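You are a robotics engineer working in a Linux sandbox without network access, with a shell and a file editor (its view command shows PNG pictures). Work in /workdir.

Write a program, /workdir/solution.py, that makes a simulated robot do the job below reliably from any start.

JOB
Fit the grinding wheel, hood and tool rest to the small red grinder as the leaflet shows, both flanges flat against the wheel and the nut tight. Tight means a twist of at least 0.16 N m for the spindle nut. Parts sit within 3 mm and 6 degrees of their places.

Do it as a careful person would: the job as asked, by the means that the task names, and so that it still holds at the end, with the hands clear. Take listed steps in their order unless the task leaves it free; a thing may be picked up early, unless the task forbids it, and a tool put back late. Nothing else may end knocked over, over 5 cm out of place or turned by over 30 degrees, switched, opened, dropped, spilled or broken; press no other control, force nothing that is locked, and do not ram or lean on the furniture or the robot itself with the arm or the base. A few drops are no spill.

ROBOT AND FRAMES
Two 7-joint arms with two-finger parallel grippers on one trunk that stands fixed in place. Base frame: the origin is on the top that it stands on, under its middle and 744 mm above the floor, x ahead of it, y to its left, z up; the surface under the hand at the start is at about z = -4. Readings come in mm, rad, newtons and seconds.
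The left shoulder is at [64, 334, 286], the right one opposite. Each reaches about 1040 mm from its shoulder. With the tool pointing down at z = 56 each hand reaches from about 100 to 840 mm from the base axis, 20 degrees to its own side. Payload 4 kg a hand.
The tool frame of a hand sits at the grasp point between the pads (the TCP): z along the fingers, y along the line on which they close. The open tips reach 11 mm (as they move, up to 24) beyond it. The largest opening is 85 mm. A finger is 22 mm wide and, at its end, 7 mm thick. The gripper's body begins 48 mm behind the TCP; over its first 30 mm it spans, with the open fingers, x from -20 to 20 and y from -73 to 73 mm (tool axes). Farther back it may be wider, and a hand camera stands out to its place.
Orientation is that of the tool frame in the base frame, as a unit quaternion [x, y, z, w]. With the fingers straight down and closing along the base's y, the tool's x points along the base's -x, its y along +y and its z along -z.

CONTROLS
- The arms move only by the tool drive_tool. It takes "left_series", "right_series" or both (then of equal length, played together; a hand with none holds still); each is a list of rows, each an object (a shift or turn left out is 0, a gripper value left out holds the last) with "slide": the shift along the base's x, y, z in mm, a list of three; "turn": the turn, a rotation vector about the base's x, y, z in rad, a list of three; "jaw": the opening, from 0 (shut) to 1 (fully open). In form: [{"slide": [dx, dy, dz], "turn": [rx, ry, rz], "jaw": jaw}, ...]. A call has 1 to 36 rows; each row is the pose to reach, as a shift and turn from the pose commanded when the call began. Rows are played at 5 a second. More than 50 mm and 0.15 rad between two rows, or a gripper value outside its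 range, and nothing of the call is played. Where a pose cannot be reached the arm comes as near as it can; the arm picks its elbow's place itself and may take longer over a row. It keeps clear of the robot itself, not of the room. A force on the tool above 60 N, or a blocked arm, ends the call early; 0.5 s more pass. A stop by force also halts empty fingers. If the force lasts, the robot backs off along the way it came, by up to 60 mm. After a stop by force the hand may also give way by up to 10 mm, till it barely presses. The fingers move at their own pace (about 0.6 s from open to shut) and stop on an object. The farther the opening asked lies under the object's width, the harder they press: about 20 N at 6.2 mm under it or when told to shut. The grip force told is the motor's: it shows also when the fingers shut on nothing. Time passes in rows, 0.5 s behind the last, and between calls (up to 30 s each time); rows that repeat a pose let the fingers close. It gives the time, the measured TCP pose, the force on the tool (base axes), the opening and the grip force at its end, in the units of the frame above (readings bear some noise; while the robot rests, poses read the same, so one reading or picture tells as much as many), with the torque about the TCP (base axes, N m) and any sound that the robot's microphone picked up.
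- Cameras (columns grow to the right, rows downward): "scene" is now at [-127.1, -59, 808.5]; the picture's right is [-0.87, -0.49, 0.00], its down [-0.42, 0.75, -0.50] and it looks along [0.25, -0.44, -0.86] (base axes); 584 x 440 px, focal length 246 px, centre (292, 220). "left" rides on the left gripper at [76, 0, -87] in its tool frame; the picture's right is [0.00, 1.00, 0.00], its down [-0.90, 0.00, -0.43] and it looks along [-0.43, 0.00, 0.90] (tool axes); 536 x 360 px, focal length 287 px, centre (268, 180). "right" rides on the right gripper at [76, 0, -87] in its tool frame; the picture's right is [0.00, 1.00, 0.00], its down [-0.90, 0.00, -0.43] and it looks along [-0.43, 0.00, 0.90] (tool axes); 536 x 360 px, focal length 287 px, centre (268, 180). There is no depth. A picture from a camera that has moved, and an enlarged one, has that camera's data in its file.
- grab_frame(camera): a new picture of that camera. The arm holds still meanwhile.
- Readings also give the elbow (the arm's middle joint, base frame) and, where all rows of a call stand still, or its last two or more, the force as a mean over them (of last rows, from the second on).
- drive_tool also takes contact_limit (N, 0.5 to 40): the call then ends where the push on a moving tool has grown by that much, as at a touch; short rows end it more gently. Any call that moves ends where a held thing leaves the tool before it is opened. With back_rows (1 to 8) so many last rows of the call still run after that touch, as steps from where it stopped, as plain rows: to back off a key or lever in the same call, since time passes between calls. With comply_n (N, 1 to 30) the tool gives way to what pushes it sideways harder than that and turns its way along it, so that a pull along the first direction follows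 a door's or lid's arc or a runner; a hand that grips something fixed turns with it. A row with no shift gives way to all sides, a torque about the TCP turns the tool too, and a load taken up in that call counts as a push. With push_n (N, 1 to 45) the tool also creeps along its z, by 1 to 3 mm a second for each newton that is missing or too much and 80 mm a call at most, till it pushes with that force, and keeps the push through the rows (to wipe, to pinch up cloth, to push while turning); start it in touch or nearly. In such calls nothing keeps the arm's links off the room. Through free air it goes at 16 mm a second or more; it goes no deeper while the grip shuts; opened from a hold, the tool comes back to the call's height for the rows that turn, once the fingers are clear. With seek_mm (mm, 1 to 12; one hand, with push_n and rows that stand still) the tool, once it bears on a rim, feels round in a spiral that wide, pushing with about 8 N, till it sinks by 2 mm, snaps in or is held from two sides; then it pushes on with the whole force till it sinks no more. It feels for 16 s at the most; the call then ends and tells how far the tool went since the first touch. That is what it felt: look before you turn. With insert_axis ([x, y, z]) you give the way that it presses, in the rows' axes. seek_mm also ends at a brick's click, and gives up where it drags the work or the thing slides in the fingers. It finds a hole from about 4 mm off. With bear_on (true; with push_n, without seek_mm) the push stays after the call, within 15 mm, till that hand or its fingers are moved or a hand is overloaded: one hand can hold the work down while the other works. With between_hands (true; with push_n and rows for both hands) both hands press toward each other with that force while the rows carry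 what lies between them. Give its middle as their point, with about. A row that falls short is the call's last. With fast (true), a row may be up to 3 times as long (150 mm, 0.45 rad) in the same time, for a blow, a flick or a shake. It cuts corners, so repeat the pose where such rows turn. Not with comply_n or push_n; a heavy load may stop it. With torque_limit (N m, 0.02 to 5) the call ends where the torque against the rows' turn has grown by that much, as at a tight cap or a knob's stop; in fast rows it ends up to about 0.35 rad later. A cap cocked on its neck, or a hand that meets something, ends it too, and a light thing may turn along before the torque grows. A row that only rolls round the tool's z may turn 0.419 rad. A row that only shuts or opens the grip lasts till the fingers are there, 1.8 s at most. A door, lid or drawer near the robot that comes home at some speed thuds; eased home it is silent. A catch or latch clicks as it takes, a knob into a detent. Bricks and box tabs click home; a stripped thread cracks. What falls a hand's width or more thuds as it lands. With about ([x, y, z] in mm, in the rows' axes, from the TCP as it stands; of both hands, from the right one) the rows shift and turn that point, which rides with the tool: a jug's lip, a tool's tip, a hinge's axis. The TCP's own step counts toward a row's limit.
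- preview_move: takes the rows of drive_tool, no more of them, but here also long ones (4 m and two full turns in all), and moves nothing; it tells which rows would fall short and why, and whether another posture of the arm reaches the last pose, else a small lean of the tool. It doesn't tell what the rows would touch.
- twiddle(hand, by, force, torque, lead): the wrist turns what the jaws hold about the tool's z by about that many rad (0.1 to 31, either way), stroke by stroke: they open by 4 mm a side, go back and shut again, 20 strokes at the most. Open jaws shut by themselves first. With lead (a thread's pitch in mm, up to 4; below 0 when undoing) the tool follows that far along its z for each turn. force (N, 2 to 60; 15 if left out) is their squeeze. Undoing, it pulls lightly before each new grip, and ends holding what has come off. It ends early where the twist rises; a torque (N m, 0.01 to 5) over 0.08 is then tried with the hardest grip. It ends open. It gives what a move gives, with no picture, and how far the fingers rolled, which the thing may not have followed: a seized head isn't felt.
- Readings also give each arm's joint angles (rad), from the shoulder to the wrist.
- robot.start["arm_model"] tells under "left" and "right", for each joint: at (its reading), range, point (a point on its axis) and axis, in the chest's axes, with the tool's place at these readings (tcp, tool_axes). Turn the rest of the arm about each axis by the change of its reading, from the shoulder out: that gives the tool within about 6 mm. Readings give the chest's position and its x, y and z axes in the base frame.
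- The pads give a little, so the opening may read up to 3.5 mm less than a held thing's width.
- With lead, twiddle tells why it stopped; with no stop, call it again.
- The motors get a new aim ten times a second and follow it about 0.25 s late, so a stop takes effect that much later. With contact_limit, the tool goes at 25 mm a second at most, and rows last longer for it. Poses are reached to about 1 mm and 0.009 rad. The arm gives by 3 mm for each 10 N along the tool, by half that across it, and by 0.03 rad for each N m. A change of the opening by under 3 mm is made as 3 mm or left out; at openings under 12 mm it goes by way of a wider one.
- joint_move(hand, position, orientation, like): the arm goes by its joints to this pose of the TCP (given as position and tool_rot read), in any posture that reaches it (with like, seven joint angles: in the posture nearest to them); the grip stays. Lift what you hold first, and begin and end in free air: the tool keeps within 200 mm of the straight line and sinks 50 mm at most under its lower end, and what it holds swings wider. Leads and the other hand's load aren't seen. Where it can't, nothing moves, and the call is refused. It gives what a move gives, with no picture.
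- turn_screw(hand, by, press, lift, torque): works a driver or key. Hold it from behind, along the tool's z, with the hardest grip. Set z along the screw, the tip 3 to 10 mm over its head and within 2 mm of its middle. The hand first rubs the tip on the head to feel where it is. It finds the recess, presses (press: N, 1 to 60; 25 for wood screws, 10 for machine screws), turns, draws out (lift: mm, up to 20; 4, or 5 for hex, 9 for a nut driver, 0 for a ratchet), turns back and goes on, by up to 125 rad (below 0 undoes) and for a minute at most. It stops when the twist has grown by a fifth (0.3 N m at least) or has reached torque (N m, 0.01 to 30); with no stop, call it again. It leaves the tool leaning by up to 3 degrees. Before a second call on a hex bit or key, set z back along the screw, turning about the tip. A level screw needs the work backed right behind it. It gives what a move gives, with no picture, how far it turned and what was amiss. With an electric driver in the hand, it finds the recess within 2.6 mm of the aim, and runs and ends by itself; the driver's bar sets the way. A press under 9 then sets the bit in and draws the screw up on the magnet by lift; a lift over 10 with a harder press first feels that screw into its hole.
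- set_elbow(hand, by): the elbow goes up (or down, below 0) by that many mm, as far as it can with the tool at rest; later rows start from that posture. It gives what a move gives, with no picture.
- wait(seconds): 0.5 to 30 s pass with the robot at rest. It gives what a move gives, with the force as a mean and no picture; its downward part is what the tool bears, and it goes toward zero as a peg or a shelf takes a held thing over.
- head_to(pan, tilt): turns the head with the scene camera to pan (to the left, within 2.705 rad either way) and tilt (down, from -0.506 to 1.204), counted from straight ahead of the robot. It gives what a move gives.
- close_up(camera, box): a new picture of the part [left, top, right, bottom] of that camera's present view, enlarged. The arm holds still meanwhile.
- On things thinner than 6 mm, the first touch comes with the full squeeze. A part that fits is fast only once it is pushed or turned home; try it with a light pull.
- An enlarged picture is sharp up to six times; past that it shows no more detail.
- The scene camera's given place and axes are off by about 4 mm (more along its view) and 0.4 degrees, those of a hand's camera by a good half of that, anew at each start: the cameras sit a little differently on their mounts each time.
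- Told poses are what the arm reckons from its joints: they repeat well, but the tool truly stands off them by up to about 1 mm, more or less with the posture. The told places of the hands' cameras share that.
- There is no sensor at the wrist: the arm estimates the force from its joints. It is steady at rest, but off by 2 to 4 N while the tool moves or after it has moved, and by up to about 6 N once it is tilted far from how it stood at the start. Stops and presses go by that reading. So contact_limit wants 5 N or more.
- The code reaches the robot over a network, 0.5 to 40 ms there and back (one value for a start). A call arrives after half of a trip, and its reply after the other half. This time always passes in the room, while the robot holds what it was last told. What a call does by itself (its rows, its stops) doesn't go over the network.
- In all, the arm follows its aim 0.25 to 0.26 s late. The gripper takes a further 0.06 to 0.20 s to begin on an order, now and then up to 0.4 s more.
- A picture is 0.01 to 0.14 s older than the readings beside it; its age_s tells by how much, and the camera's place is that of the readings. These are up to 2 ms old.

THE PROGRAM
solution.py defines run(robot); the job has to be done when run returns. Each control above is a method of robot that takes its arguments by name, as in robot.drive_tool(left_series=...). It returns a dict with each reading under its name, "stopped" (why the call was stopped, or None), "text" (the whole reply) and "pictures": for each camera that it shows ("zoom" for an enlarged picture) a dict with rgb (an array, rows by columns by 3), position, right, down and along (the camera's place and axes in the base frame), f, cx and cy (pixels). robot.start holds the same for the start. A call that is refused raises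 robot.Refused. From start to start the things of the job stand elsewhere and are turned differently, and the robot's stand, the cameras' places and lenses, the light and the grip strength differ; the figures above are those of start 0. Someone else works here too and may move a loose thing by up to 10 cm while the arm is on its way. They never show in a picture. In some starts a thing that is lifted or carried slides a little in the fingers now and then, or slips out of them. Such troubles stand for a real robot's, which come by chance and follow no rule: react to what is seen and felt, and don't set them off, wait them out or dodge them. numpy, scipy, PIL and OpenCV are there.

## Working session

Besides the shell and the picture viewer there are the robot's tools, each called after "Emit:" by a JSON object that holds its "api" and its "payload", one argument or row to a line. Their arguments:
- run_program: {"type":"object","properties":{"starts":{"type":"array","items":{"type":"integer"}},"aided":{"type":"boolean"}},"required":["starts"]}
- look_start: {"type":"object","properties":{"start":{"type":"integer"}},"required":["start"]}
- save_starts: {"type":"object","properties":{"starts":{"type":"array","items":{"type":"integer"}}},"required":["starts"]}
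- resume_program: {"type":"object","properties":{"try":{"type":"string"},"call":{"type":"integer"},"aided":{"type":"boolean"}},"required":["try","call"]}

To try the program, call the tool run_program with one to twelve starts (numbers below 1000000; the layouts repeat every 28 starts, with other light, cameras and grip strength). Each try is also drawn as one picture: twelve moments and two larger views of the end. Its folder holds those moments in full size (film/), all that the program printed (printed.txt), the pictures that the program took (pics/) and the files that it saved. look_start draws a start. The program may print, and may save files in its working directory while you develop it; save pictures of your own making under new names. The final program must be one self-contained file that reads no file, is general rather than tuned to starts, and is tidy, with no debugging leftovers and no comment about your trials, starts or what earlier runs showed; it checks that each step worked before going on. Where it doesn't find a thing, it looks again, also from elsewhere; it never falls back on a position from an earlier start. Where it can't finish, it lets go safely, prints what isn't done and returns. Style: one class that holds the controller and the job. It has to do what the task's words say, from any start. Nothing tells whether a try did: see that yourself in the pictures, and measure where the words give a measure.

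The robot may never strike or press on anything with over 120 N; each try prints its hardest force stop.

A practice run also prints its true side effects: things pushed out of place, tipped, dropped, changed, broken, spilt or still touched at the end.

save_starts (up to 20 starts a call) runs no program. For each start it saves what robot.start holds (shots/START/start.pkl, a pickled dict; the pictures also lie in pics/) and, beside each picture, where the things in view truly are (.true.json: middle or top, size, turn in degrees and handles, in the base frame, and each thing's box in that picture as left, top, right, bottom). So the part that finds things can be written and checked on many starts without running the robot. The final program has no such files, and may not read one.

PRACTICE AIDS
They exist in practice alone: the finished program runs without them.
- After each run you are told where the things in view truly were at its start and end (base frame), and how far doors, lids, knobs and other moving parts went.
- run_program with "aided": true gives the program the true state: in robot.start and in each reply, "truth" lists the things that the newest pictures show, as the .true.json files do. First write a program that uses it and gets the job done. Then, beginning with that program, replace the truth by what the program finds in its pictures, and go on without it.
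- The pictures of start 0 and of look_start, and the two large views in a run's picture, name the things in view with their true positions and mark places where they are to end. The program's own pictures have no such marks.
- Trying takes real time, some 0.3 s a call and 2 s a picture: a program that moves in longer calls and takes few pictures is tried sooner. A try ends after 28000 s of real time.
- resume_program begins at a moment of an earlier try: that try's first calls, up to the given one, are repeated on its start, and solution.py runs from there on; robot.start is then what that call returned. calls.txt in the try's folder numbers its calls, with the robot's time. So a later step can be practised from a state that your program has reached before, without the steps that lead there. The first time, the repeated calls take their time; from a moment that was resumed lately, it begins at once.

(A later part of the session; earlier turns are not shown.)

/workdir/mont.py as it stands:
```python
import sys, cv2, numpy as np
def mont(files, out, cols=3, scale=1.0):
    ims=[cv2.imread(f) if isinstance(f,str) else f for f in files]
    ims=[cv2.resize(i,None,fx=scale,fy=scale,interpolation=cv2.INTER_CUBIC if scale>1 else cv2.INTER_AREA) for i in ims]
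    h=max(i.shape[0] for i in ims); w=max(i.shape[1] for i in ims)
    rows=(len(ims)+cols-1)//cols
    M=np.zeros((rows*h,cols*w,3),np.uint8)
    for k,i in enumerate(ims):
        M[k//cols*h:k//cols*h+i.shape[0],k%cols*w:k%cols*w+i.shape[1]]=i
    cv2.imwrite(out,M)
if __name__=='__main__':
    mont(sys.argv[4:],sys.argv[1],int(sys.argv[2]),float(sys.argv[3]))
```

View /workdir/tmp/m.png

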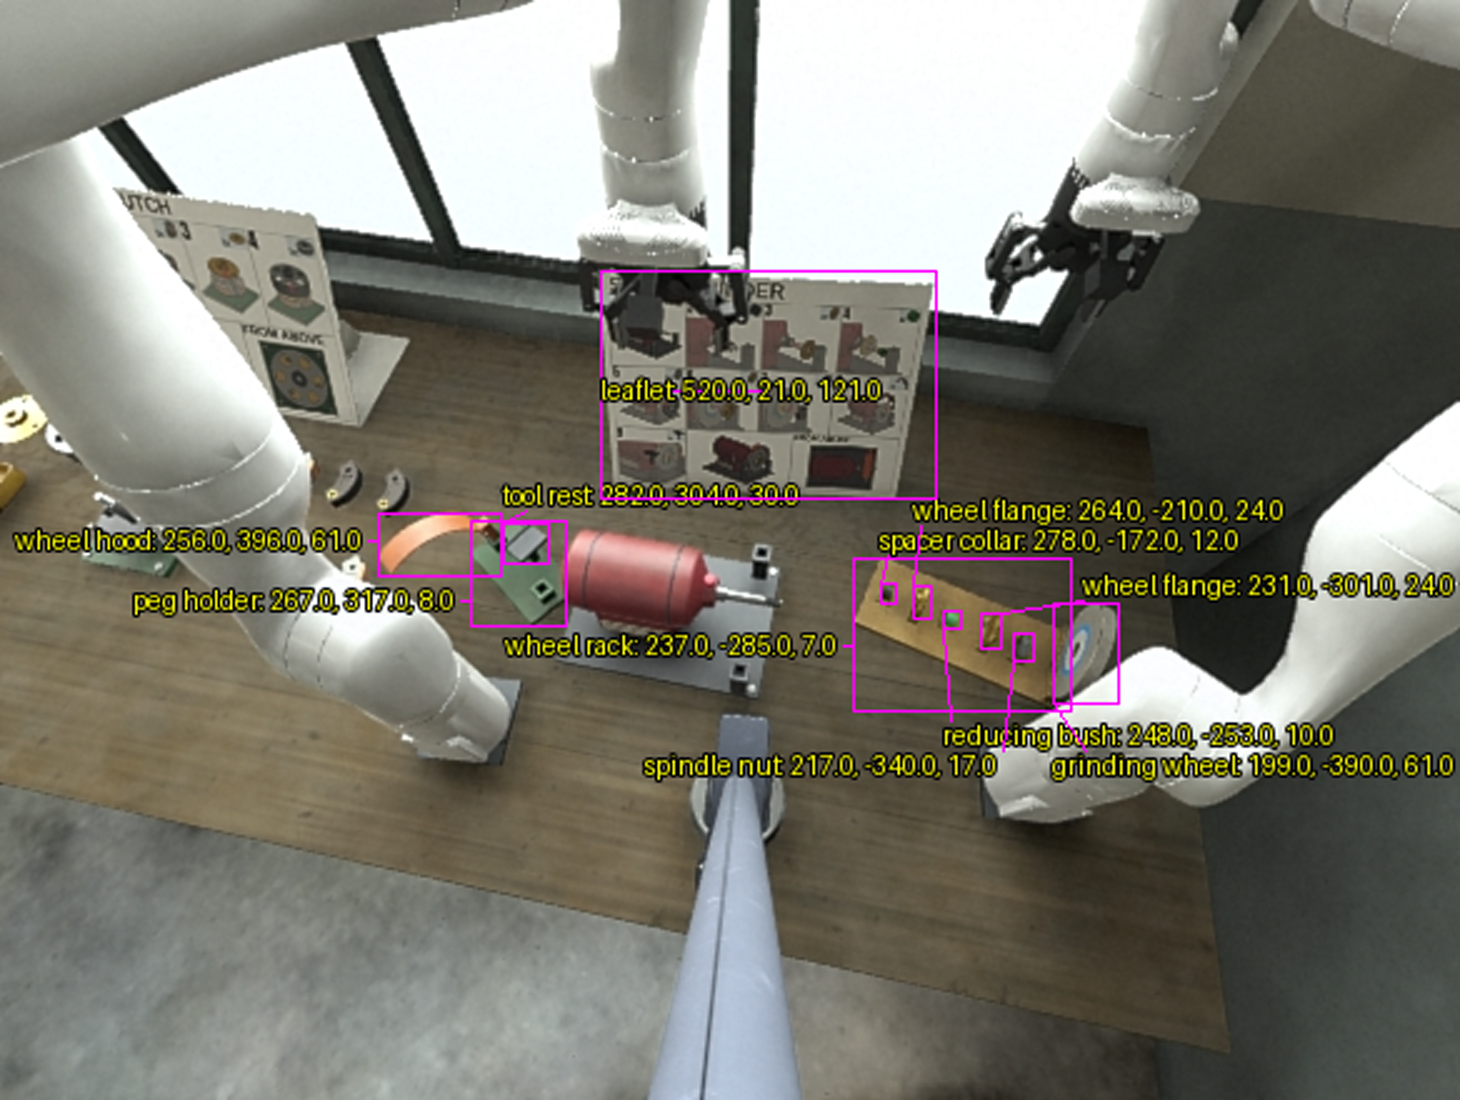

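```bash
cd /workdir; cat > base.py <<'E'
import numpy as np, cv2, json, pickle
from scipy.spatial.transform import Rotation as Rot
def unit(v):
    v=np.asarray(v,float); return v/np.linalg.norm(v)
CAMP=np.array([76.,0,-87]); 
CAMR=np.array([[0,1,0],[-0.9028,0,-0.4301],[-0.4301,0,0.9028]]).T  # columns right, down, along in tool
def down_R(yaw):
    "tool x points along yaw"
    x=np.array([np.cos(yaw),np.sin(yaw),0]); z=np.array([0,0,-1.]); return np.array([x,np.cross(z,x),z]).T
def frame(z,x):
    z=unit(z); x=unit(np.asarray(x,float)-z*np.dot(x,z)); return np.array([x,np.cross(z,x),z]).T
class B:
    def __init__(s,r):
        s.r=r; s.s=r.start; s.n=0
    def pose(s,h):
        return np.array(s.s[h+'_position'],float), Rot.from_quat(s.s[h+'_tool_rot']).as_matrix()
    def call(s,name,**k):
        o=getattr(s.r,name)(**k)
        if 'left_position' in o: s.s=o
        return o
    def move(s,h,p=None,R=None,jaw=None,step=45,**k):
        p0,R0=s.pose(h)
        p=p0 if p is None else np.array(p,float); R=R0 if R is None else R
        d=p-p0; w=Rot.from_matrix(R@R0.T).as_rotvec()
        n=int(max(1,np.ceil(np.linalg.norm(d)/step),np.ceil(np.linalg.norm(w)/0.14)))
        rows=[dict(slide=(d*(i+1)/n).tolist(),turn=(w*(i+1)/n).tolist()) for i in range(n)]
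        if jaw is not None:
            for r in rows: r['jaw']=jaw
        o=s.call('drive_tool',**{h+'_series':rows},**k)
        q,Q=s.pose(h)
        print('move',h,p.round(1),'err',(q-p).round(1),round(np.linalg.norm(Rot.from_matrix(R@Q.T).as_rotvec()),3),o['stopped'],o[h+'_joint angles'])
        return o
    def cam_to(s,h,eye,tgt,up):
        a=unit(np.array(tgt,float)-eye); dn=-np.array(up,float); dn=unit(dn-a*(dn@a)); rt=np.cross(dn,a)
        R=np.array([rt,dn,a]).T@CAMR.T
        R=Rot.from_matrix(R).as_matrix()
        return s.move(h,np.array(eye,float)-R@CAMP,R)
    def pic(s,c,box=None):
        if box is None: return s.call('grab_frame',camera=c)['pictures'][c]
        return s.call('close_up',camera=c,box=[int(b) for b in box])['pictures']['zoom']
def proj(P,X):
    d=np.asarray(X,float)-P['position']; z=d@P['along']
    return np.stack([P['cx']+P['f']*(d@P['right'])/z,P['cy']+P['f']*(d@P['down'])/z],-1)
def ray(P,uv):
    uv=np.asarray(uv,float)
    return np.asarray(P['along'])+((uv[...,:1]-P['cx'])*np.asarray(P['right'])+(uv[...,1:]-P['cy'])*np.asarray(P['down']))/P['f']
def onz(P,uv,z):
    d=ray(P,uv); return np.asarray(P['position'])+d*((z-P['position'][2])/d[...,2:])
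E
python3 -c "
from base import *
P=pickle.load(open('shots/8/start.pkl','rb'))['pictures']['scene']
for uv,z in [((780,600),70),((715,590),70),((570,570),70),((762,552),30),((740,672),30)]: print(onz(P,np.array(uv)/2.5,z))
"
cat > ex1.py <<'E'
def run(robot):
    b=B(robot)
    print(robot.start.keys())
    b.move('left',[400,400,400])
    b.cam_to('right',[230,5,330],[500,21,130],[0,0,-1])
    o=b.call('grab_frame',camera='right'); print(o['text'], o.keys())
    for box in ([60,30,270,190],[266,30,476,190],[60,170,270,330],[266,170,476,330]):
        P=b.pic('right',box); print({k:(v.shape if k=='rgb' else v) for k,v in P.items()})
    b.move('right',[300,-330,350],down_R(np.pi))
    b.pic('scene',[235,105,380,205])
    b.pic('scene',[235,105,310,160])
    b.pic('scene',[305,105,380,160])
    b.pic('scene',[210,200,330,290])
    b.cam_to('right',[230,-130,200],[230,30,60],[0,0,1])
    b.pic('right'); b.pic('right',[168,110,368,250])
    print(b.s.get('truth'))
E
cat base.py ex1.py > solution.py
```

```text
[231.02242358 -20.89609744  70.        ]
[236.20765679  59.14037341  70.        ]
[244.92208451 241.57111495  70.        ]
[315.68875966   6.04871608  30.        ]
[148.91198571  19.53839595  30.        ]
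```

Emit:
{"api": "run_program", "payload": {
  "starts": [8],
  "aided": true
}}

```text
start 8: the program ran to its end; ended at 15 s after 15 calls; force stops 0; side effects: none; picture: runs/005_start8/film.png
truly, at the start (base frame, mm): spacer collar middle [278.0, -172.0, 12.0], turned -20.0 degrees; wheel flange middle [264.0, -210.0, 24.0], turned 160.0 degrees; reducing bush middle [248.0, -253.0, 10.0], turned -20.0 degrees; grinding wheel middle [199.0, -390.0, 61.0], turned -20.0 degrees; wheel flange middle [231.0, -301.0, 24.0], turned -20.0 degrees; tool rest middle [282.0, 304.0, 30.0], turned 147.0 degrees; wheel hood middle [256.0, 396.0, 61.0], turned -131.0 degrees; spindle nut middle [217.0, -340.0, 17.0], turned -20.0 degrees; leaflet middle [520.0, 21.0, 121.0], turned -87.0 degrees; wheel rack middle [237.0, -285.0, 7.0], turned -110.0 degrees; peg holder middle [267.0, 317.0, 8.0], turned -131.0 degrees
truly, at the end (base frame, mm): spacer collar middle [278.0, -172.0, 12.0], turned -20.0 degrees; wheel flange middle [264.0, -210.0, 24.0], turned 160.0 degrees; reducing bush middle [248.0, -253.0, 10.0], turned -20.0 degrees; grinding wheel middle [199.0, -390.0, 61.0], turned -20.0 degrees; wheel flange middle [231.0, -301.0, 24.0], turned -20.0 degrees; tool rest middle [282.0, 304.0, 30.0], turned 147.0 degrees; wheel hood middle [256.0, 396.0, 61.0], turned -131.0 degrees; spindle nut middle [217.0, -340.0, 17.0], turned -20.0 degrees; wheel rack middle [237.0, -285.0, 7.0], turned -110.0 degrees; leaflet middle [520.0, 21.0, 121.0], turned -87.0 degrees; burnt clutch shoe middle [368.0, 531.0, 1.0], turned -88.0 degrees; peg holder middle [267.0, 317.0, 8.0], turned -131.0 degrees; burnt clutch shoe middle [375.0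, 606.0, 1.0], turned -95.0 degrees
 9.983e-01, -6.000e-04]), 'down': array([0.593 , 0.0351, 0.8044]), 'along': array([ 0.8031,  0.0465, -0.5941]), 'f': 645.3, 'cx': 499.8, 'cy': 22.5, 'age_s': 0.031, 'rgb': (360, 536, 3)}
{'position': array([230. ,   4.1, 329.9]), 'right': array([-5.830e-02,  9.983e-01, -6.000e-04]), 'down': array([0.593 , 0.0351, 0.8044]), 'along': array([ 0.8031,  0.0466, -0.5941]), 'f': 645.3, 'cx': 36.2, 'cy': 22.5, 'age_s': 0.038, 'rgb': (360, 536, 3)}
move right [ 300. -330.  350.] err [-0.8  1.5  0.5] 0.002 None [0.36, -0.19, 0.281, 1.881, 0.054, 1.445, 3.053]
move right [230.  -66.8 103.3] err [ 13.2 -44.   40.1] 0.327 None [-0.834, 1.023, -0.864, 2.531, -0.991, 0.403, 3.049]
[{'name': 'spacer collar', 'centre': [278.0, -172.0, 12.0], 'size': [22.0, 22.0, 13.0], 'yaw': -20.0, 'tilt': 90, 'foot_top_z': [1.0, 23.0]}, {'name': 'wheel flange', 'centre': [264.0, -210.0, 24.0], 'size': [46.0, 46.0, 10.0], 'yaw': 160.0, 'tilt': 90, 'foot_top_z': [1.0, 47.0]}, {'name': 'reducing bush', 'centre': [248.0, -253.0, 10.0], 'size': [19.0, 18.0, 15.0], 'yaw': -20.0, 'tilt': 90, 'foot_top_z': [1.0, 20.0]}, {'name': 'grinding wheel', 'centre': [199.0, -390.0, 61.0], 'size': [121.0, 120.0, 15.0], 'yaw': -20.0, 'tilt': 90, 'foot_top_z': [1.0, 121.0]}, {'name': 'wheel flange', 'centre': [231.0, -301.0, 24.0], 'size': [46.0, 46.0, 10.0], 'yaw': -20.0, 'tilt': 90, 'foot_top_z': [1.0, 47.0]}, {'name': 'tool rest', 'centre': [282.0, 304.0, 30.0], 'size': [46.0, 31.0, 57.0], 'yaw': 147.0, 'tilt': 0, 'foot_top_z': [1.0, 58.0]}, {'name': 'wheel hood', 'centre': [256.0, 396.0, 61.0], 'size': [31.0, 126.0, 124.0], 'yaw': -131.0, 'tilt': 3, 'foot_top_z': [-4.0, 126.0]}, {'name': 'spindle nut', 'centre': [217.0, -340.0, 17.0], 'size': [33.0, 32.0, 13.0], 'yaw': -20.0, 'tilt':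 90, 'foot_top_z': [1.0, 33.0]}, {'name': 'wheel rack', 'centre': [237.0, -285.0, 7.0], 'size': [290.0, 106.0, 31.0], 'yaw': -110.0, 'tilt': 0, 'foot_top_z': [-8.0, 22.0]}, {'name': 'leaflet', 'centre': [520.0, 21.0, 121.0], 'size': [409.0, 188.0, 258.0], 'yaw': -87.0, 'tilt': 0, 'foot_top_z': [-8.0, 250.0]}, {'name': 'burnt clutch shoe', 'centre': [368.0, 531.0, 1.0], 'size': [34.0, 74.0, 19.0], 'yaw': -88.0, 'tilt': 0, 'foot_top_z': [-8.0, 10.0]}, {'name': 'peg holder', 'centre': [267.0, 317.0, 8.0], 'size': [145.0, 77.0, 33.0], 'yaw': -131.0, 'tilt': 0, 'foot_top_z': [-8.0, 24.0]}, {'name': 'burnt clutch shoe', 'centre': [375.0, 606.0, 1.0], 'size': [34.0, 74.0, 19.0], 'yaw': -95.0, 'tilt': 0, 'foot_top_z': [-8.0, 10.0]}]
```

```bash
cd /workdir; R=runs/005_start8; ls $R $R/pics $R/film; head -c 2500 $R/printed.txt; cat $R/calls.txt | cut -c1-150; python3 - <<'E'
import cv2,glob
from mont import mont
f=sorted(glob.glob('runs/005_start8/pics/*zoom*.png'))
ims=[cv2.imread(x)[::-1,::-1] for x in f[:4]][::-1]
mont(ims,'tmp/m.png',2,1.7)
E
```

```text
runs/005_start8:
calls.txt
film
film.png
pics
printed.txt
solution.py

runs/005_start8/film:
00_0s.png
01_0s.png
02_7s.png
03_7s.png
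04_7s.png
05_7s.png
06_15s.png
07_15s.png
08_15s.png
09_15s.png
10_15s.png
11_15s.png

runs/005_start8/pics:
000_left.json
000_left.png
000_right.json
000_right.png
000_scene.json
000_scene.png
004_right.json
004_right.png
005_zoom.json
005_zoom.png
006_zoom.json
006_zoom.png
007_zoom.json
007_zoom.png
008_zoom.json
008_zoom.png
010_zoom.json
010_zoom.png
011_zoom.json
011_zoom.png
012_zoom.json
012_zoom.png
013_zoom.json
013_zoom.png
016_right.json
016_right.png
017_zoom.json
017_zoom.png
dict_keys(['stopped', 'text', 'time_s', 'left_position', 'left_tool_rot', 'left_contact_force', 'left_torque', 'left_gripper_width', 'left_finger_force', 'left_joint angles', 'left_elbow', 'right_position', 'right_tool_rot', 'right_contact_force', 'right_torque', 'right_gripper_width', 'right_finger_force', 'right_joint angles', 'right_elbow', 'chest position', 'chest axes', 'head pan, tilt', 'truth', 'pictures', 'arm_model'])
move left [400. 400. 400.] err [-0.3  0.9  0.6] 0.002 None [-1.22, 0.271, -1.323, 1.452, 0.26, 1.618, 3.061]
move right [337.8  11.4 288.9] err [ 0.7 -0.7  0.1] 0.003 None [0.368, 0.349, -1.072, 1.822, 0.866, 1.178, 1.442]
taken dict_keys(['stopped', 'text', 'taken', 'truth', 'pictures'])
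{'position': array([230. ,   4.1, 329.9]), 'right': array([-5.820e-02,  9.983e-01, -7.000e-04]), 'down': array([0.5931, 0.0352, 0.8044]), 'along': array([ 0.803 ,  0.0465, -0.5942]), 'f': 645.3, 'cx': 499.8, 'cy': 337.5, 'age_s': 0.028, 'rgb': (360, 536, 3)}
{'position': array([230. ,   4.1, 329.9]), 'right': array([-5.820e-02,  9.983e-01, -6.000e-04]), 'down': array([0.5931, 0.0352, 0.8044]), 'along': array([ 0.803 ,  0.0465, -0.5941]), 'f': 645.3, 'cx': 36.2, 'cy': 337.5, 'age_s': 0.035, 'rgb': (360, 536, 3)}
{'position': array([230. ,   4.1, 329.9]), 'right': array([-5.820e-02,  9.983e-01, -6.000e-04]), 'down': array([0.593 , 0.0351, 0.8044]), 'along': array([ 0.8031,  0.0465, -0.5941]), 'f': 645.3, 'cx': 499.8, 'cy': 22.5, 'age_s': 0.031, 'rgb': (360, 536, 3)}
{'position': array([230. ,   4.1, 329.9]), 'right': array([-5.830e-02,  9.983e-01, -6.000e-04]), 'down': array([0.593 , 0.0351, 0.8044]), 'along': array([ 0.8031,  0.0466, -0.5941]), 'f': 645.3, 'cx': 36.2, 'cy': 22.5, 'age_s': 0.038, 'rgb': (360, 536, 3)}
move right [ 300. -330.  350.] err [-0.8  1.5  0.5] 0.002 None [0.36, -0.19, 0.281, 1.881, 0.054, 1.445, 3.053]
move right [230.  -66.8 103.3] err [ 13.2 -44.   40.1] 0.327 None [-0.834, 1.023, -0.864, 2.531, -0.991, 0.403, 3.049]
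[{'name': 'spacer collar', 'centre': [278.0, -172.0, 12.0], 'size': [22.0, 22.0, 13.0], 'yaw': -20.0, 'tilt': 90, 'foot_top_z': [1.0, 23.0]}, {'name': 'wheel flange', 'centre': [264.0, -210.0, 24.0], 'size': [46.0, 46.0, 10.0], 'yaw': 160.0, 'tilt': 90, 'foot_top_z': [1.0, 47.0]}, {'name': 'reducing bush', 'centre': [248.0, -253.0, 10.0], 'size': [19.0, 18.0, 15.0], 'yaw': -20.0, 'tilt': 90, 'foot_top_z': [1.0, 20.0]}, {'name': 'grinding wheel', 'centre': [199.0, -390.0, 61.0], 'size': [121.0, 120.0, 15.0], 'ya1 4.2 s drive_tool
2 6.9 s drive_tool
3 7.0 s grab_frame
4 7.0 s close_up
5 7.0 s close_up
6 7.1 s close_up
7 7.1 s close_up
8 11.3 s drive_tool
9 11.3 s close_up
10 11.4 s close_up
11 11.4 s close_up
12 11.4 s close_up
13 14.9 s drive_tool
14 14.9 s grab_frame
15 14.9 s close_up
```

View /workdir/tmp/m.png

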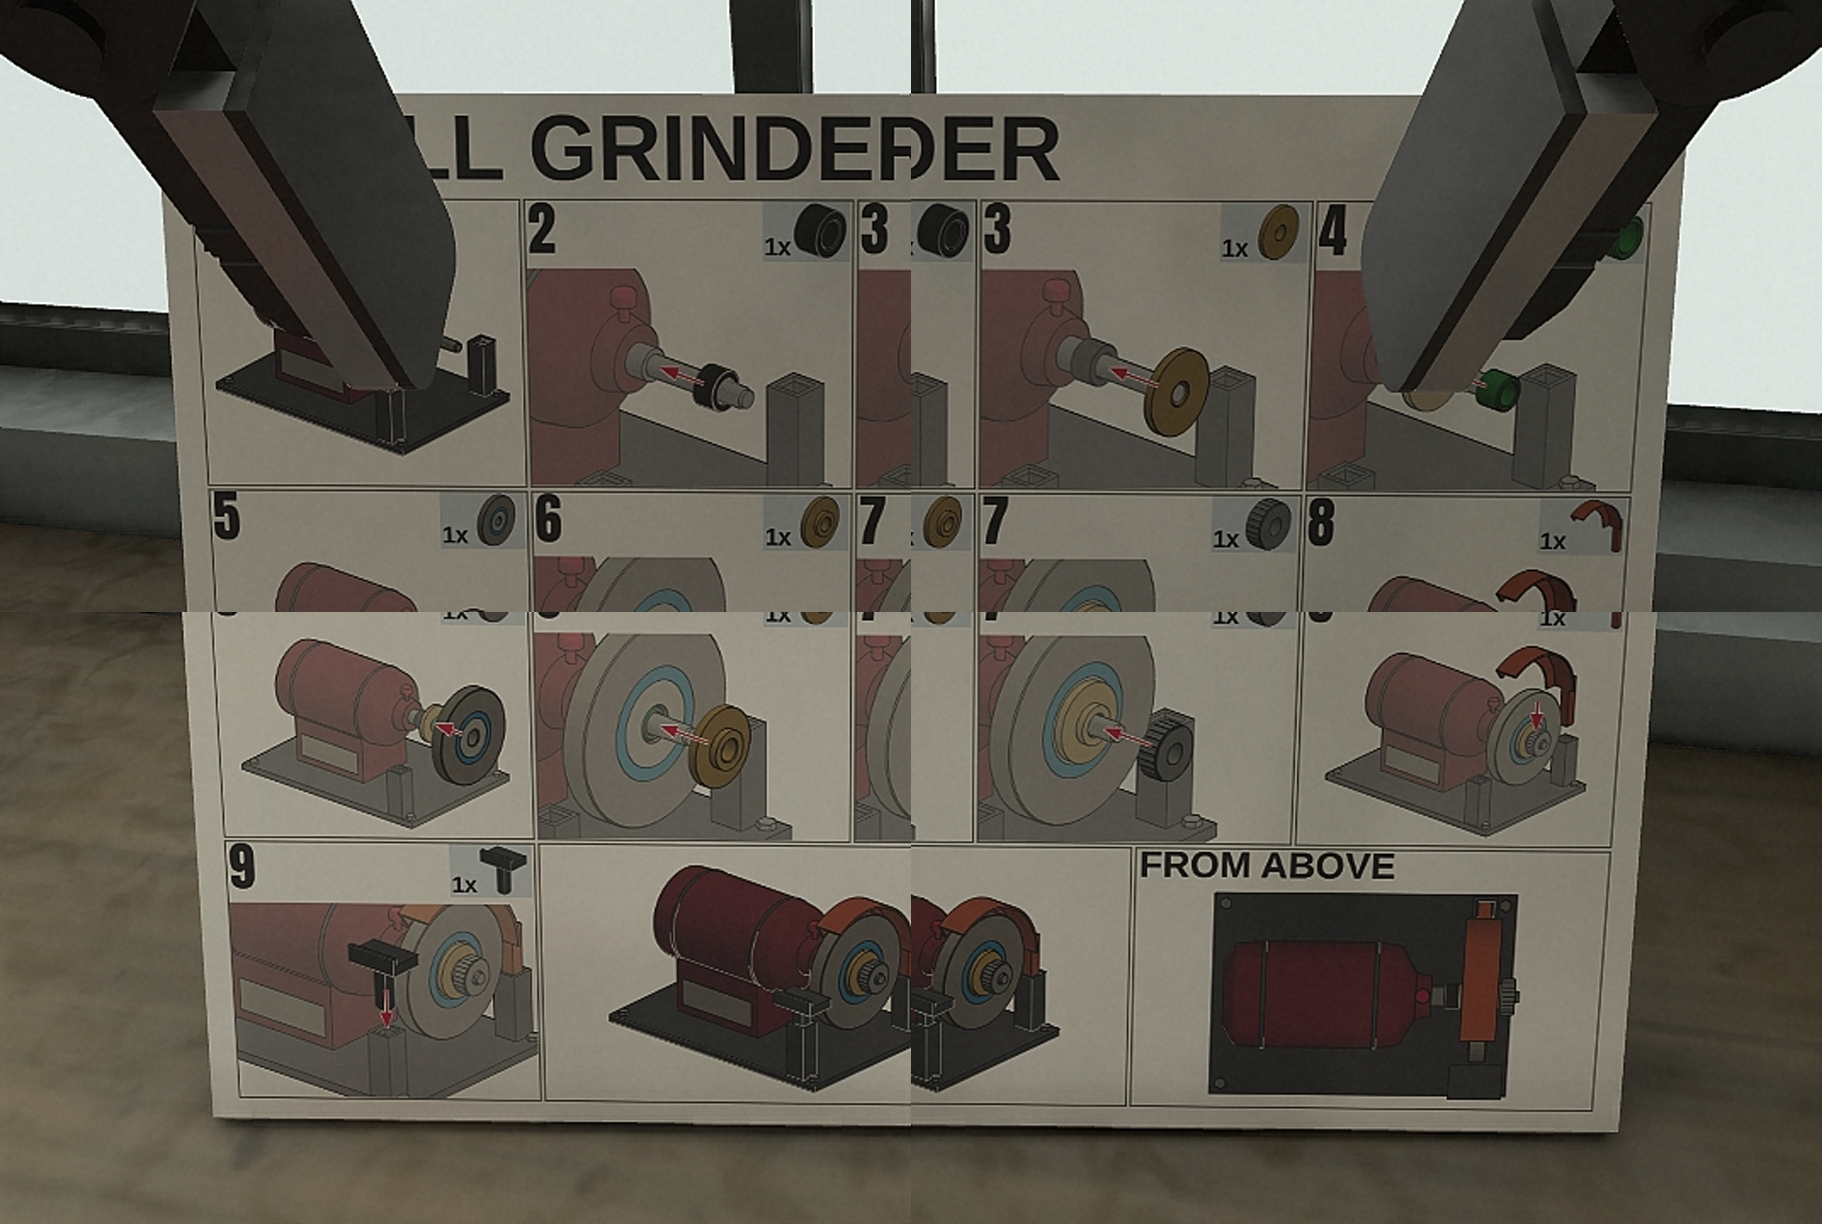

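```bash
cd /workdir; R=runs/005_start8/pics; python3 mont.py tmp/m.png 2 1.5 $R/010_zoom.png $R/013_zoom.png $R/016_right.png $R/017_zoom.png
```

```text
(no output)
```

View /workdir/tmp/m.png

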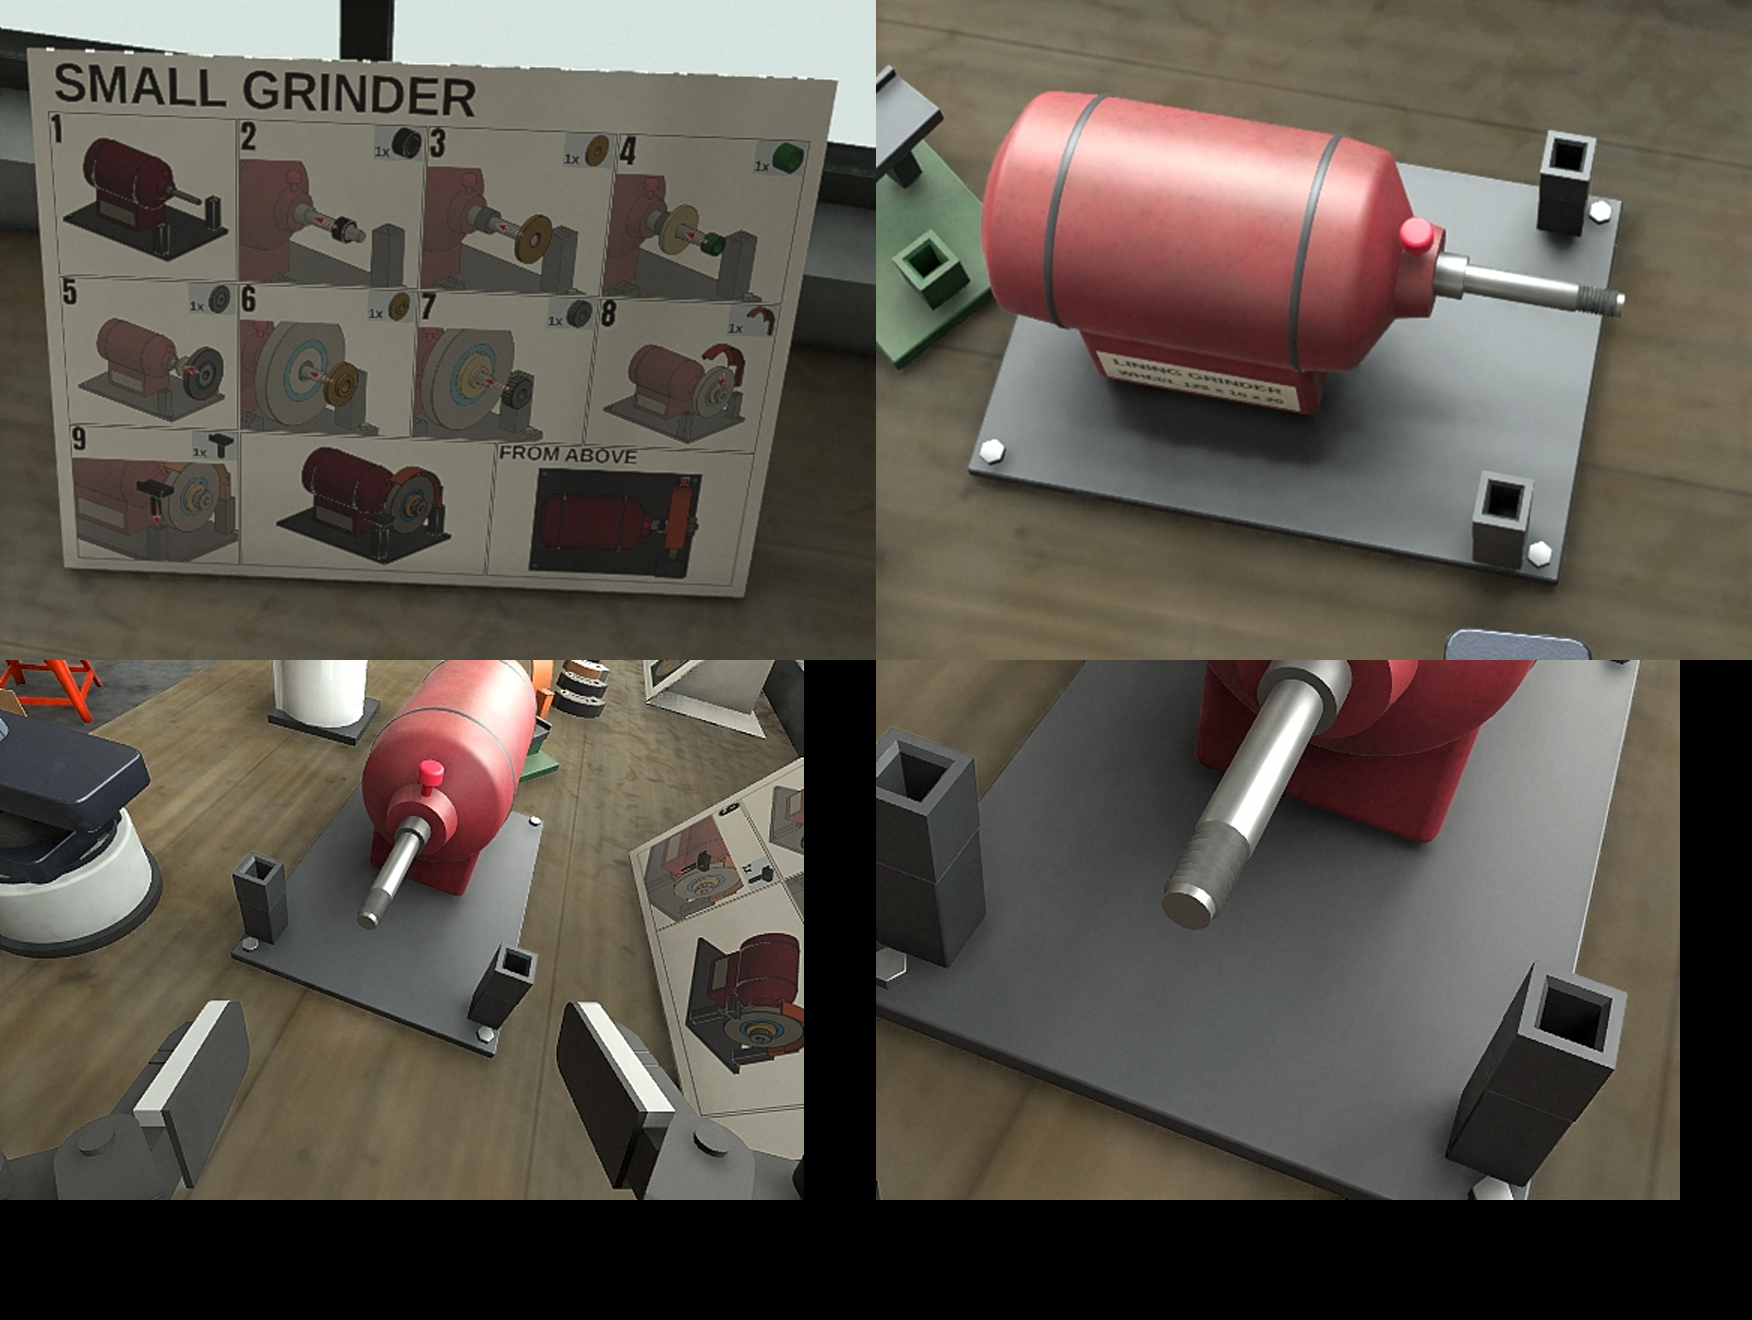

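View /workdir/runs/005_start8/film.png

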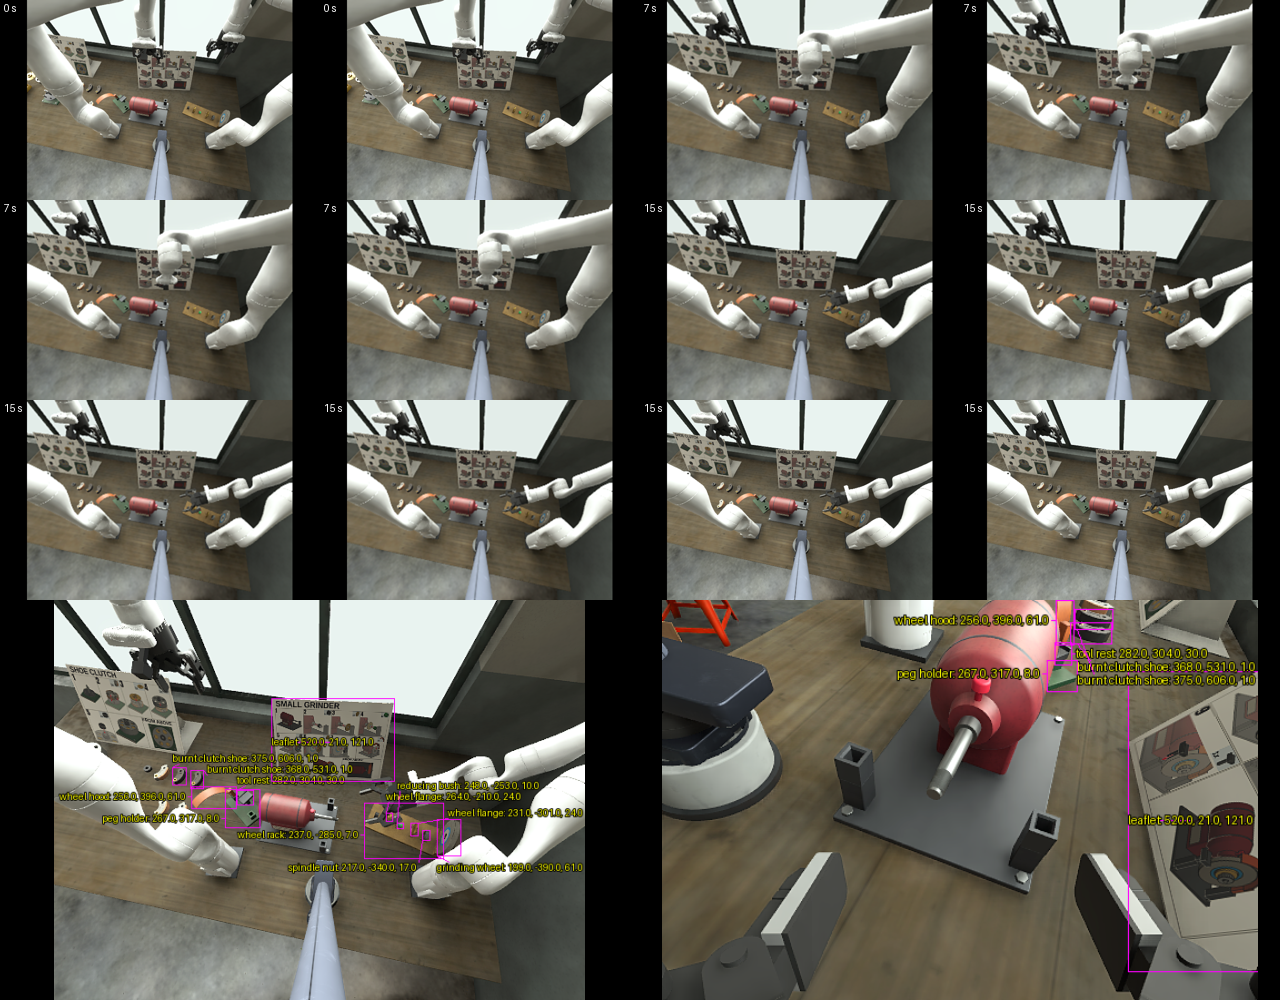

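```bash
cd /workdir; cat > ex1.py <<'E'
def zoom(b,c,X,half):
    P=b.pic(c) if c not in b.__dict__.setdefault('last',{}) or b.last[c][0]!=b.s['time_s'] else b.last[c][1]
    b.last[c]=(b.s['time_s'],P)
    u,v=proj(P,X); d=(np.array(X)-P['position'])@P['along']; h=half*P['f']/d
    H,W=P['rgb'].shape[:2]; w=h*W/H
    u=np.clip(u,w,W-w); v=np.clip(v,h,H-h)
    return b.pic(c,[u-w,v-h,u+w,v+h])
def run(robot):
    b=B(robot)
    b.move('left',[400,400,400])
    parts=np.array([[278,-172,12],[264,-210,24],[248,-253,10],[231,-301,24],[217,-340,17.]])
    a=np.radians(-110); ax=np.array([np.cos(a),np.sin(a),0]); sd=np.cross([0,0,1],ax)
    print(b.call('preview_move',right_series=[dict(slide=[-200,0,0],turn=[0,0,1.2])])['text'])
    print(b.call('preview_move',right_series=[dict(slide=[-200,0,0],turn=[0,0,-2.2])]))
    b.move('right',[400,-270,250])
    b.cam_to('right',parts[2]-sd*90+[0,0,190],parts[2],[0,0,-1])
    for X in parts: zoom(b,'right',X,30)
    b.move('right',parts[1]+[0,0,200],down_R(a))
    b.move('right',parts[1]+[0,0,70],down_R(a))
    for X in parts[:4]: zoom(b,'right',X,30)
    b.move('right',parts[1]+[0,0,250],down_R(a))
    b.cam_to('left',[230,300,270],[280,350,50],[0,0,-1])
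    zoom(b,'left',[282,304,30],50); zoom(b,'left',[256,396,70],80)
    b.cam_to('left',[360,250,230],[280,330,50],[0,0,1])
    zoom(b,'left',[282,304,30],50); zoom(b,'left',[256,396,70],80)
    b.move('left',[300,400,300])
    b.cam_to('left',[400,470,200],[280,360,50],[0,0,1])
    zoom(b,'left',[282,304,30],50); zoom(b,'left',[256,396,70],80)
E
cat base.py ex1.py > solution.py
```

```text
(no output)
```

Emit:
{"api": "run_program", "payload": {
  "starts": [8]
}}

```text
start 8: the program ran to its end; ended at 23 s after 32 calls; force stops 0; side effects: none; picture: runs/006_start8/film.png
truly, at the start (base frame, mm): spacer collar middle [278.0, -172.0, 12.0], turned -20.0 degrees; wheel flange middle [264.0, -210.0, 24.0], turned 160.0 degrees; reducing bush middle [248.0, -253.0, 10.0], turned -20.0 degrees; grinding wheel middle [199.0, -390.0, 61.0], turned -20.0 degrees; wheel flange middle [231.0, -301.0, 24.0], turned -20.0 degrees; tool rest middle [282.0, 304.0, 30.0], turned 147.0 degrees; wheel hood middle [256.0, 396.0, 61.0], turned -131.0 degrees; spindle nut middle [217.0, -340.0, 17.0], turned -20.0 degrees; leaflet middle [520.0, 21.0, 121.0], turned -87.0 degrees; wheel rack middle [237.0, -285.0, 7.0], turned -110.0 degrees; peg holder middle [267.0, 317.0, 8.0], turned -131.0 degrees
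truly, at the end (base frame, mm): spacer collar middle [278.0, -172.0, 12.0], turned -20.0 degrees; wheel flange middle [264.0, -210.0, 24.0], turned 160.0 degrees; reducing bush middle [248.0, -253.0, 10.0], turned -20.0 degrees; grinding wheel middle [199.0, -390.0, 61.0], turned -20.0 degrees; wheel flange middle [231.0, -301.0, 24.0], turned -20.0 degrees; tool rest middle [282.0, 304.0, 30.0], turned 147.0 degrees; wheel hood middle [256.0, 396.0, 61.0], turned -131.0 degrees; spindle nut middle [217.0, -340.0, 17.0], turned -20.0 degrees; burnt clutch shoe middle [368.0, 531.0, 1.0], turned -88.0 degrees; peg holder middle [267.0, 317.0, 8.0], turned -131.0 degrees; relined clutch shoe middle [224.0, 542.0, 1.0], turned -99.0 degrees; burnt clutch shoe middle [375.0, 606.0, 1.0], turned -95.0 degrees; relined clutch shoe middle [230.0, 617.0, 1.0], turned -90.0 degrees; relined clutch shoe middle [382.0, 679.0, 1.0], turned -108.0 degrees; wheel rack middle [237.0, -285.0, 7.0], turned -110.0 degrees; leaflet middle [520.0, 21.0, 121.0], turned -87.0 degrees
move left [400. 400. 400.] err [0.  0.4 0.1] 0.002 None [-1.216, 0.271, -1.321, 1.454, 0.26, 1.616, 3.06]
every row is in reach
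{'stopped': None, 'text': 'every row is in reach', 'every row is in reach': '', 'pictures': {}}
move right [ 400. -270.  250.] err [-0.4  0.   0.4] 0.003 None [-0.798, 0.449, -1.344, 1.861, 0.473, 1.21, 2.44]
move right [ 234.7 -248.1  112.8] err [-0.2 -0.1 -0.1] 0.002 None [-0.499, 0.295, -1.101, 2.527, 0.52, 0.541, 1.754]
move right [ 264. -210.  224.] err [0.8 1.2 0.2] 0.004 None [-0.684, 0.742, -1.943, 2.185, 0.698, 1.34, 2.803]
move right [ 264. -210.   94.] err [ 0.  -0.6 -0.6] 0.008 None [-0.414, 0.895, -1.532, 2.436, 1.115, 1.056, 2.471]
move right [ 264. -210.  274.] err [-1.  -0.8  0.7] 0.007 None [-0.674, 0.789, -2.103, 2.068, 0.656, 1.55, 2.759]
move left [275.1 345.1 173.7] err [-0.2 -0.4 -0.7] 0.003 None [-1.25, 0.239, -1.223, 2.276, 0.173, 0.887, 2.264]
move left [336.8 273.2 119.2] err [-0.  -0.3  0.8] 0.007 None [-0.03, 1.196, -0.972, 1.564, 0.67, 1.929, 2.693]
move left [300. 400. 300.] err [ 1.4 -5.9 -9.5] 0.007 None [-0.323, 0.703, -0.956, 1.74, 0.578, 2.049, 3.065]
move left [355.3 429.  101.7] err [ 0.1  0.2 -0.9] 0.006 None [-0.764, 1.285, -0.494, 1.223, 0.026, 1.92, 2.667]
```

```bash
cd /workdir; R=runs/006_start8/pics; python3 mont.py tmp/m.png 3 1.1 $(ls $R/*zoom.png | head -9);  python3 mont.py tmp/m2.png 3 1.1 $(ls $R/*zoom.png | tail -6); ls $R/*.png | xargs -n1 basename | tr '\n' ' '
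```

```text
000_left.png 000_right.png 000_scene.png 007_right.png 008_zoom.png 009_zoom.png 010_zoom.png 011_zoom.png 012_zoom.png 016_right.png 017_zoom.png 018_zoom.png 019_zoom.png 020_zoom.png 023_left.png 024_zoom.png 025_zoom.png 028_left.png 029_zoom.png 030_zoom.png 033_left.png 034_zoom.png 035_zoom.png 
```

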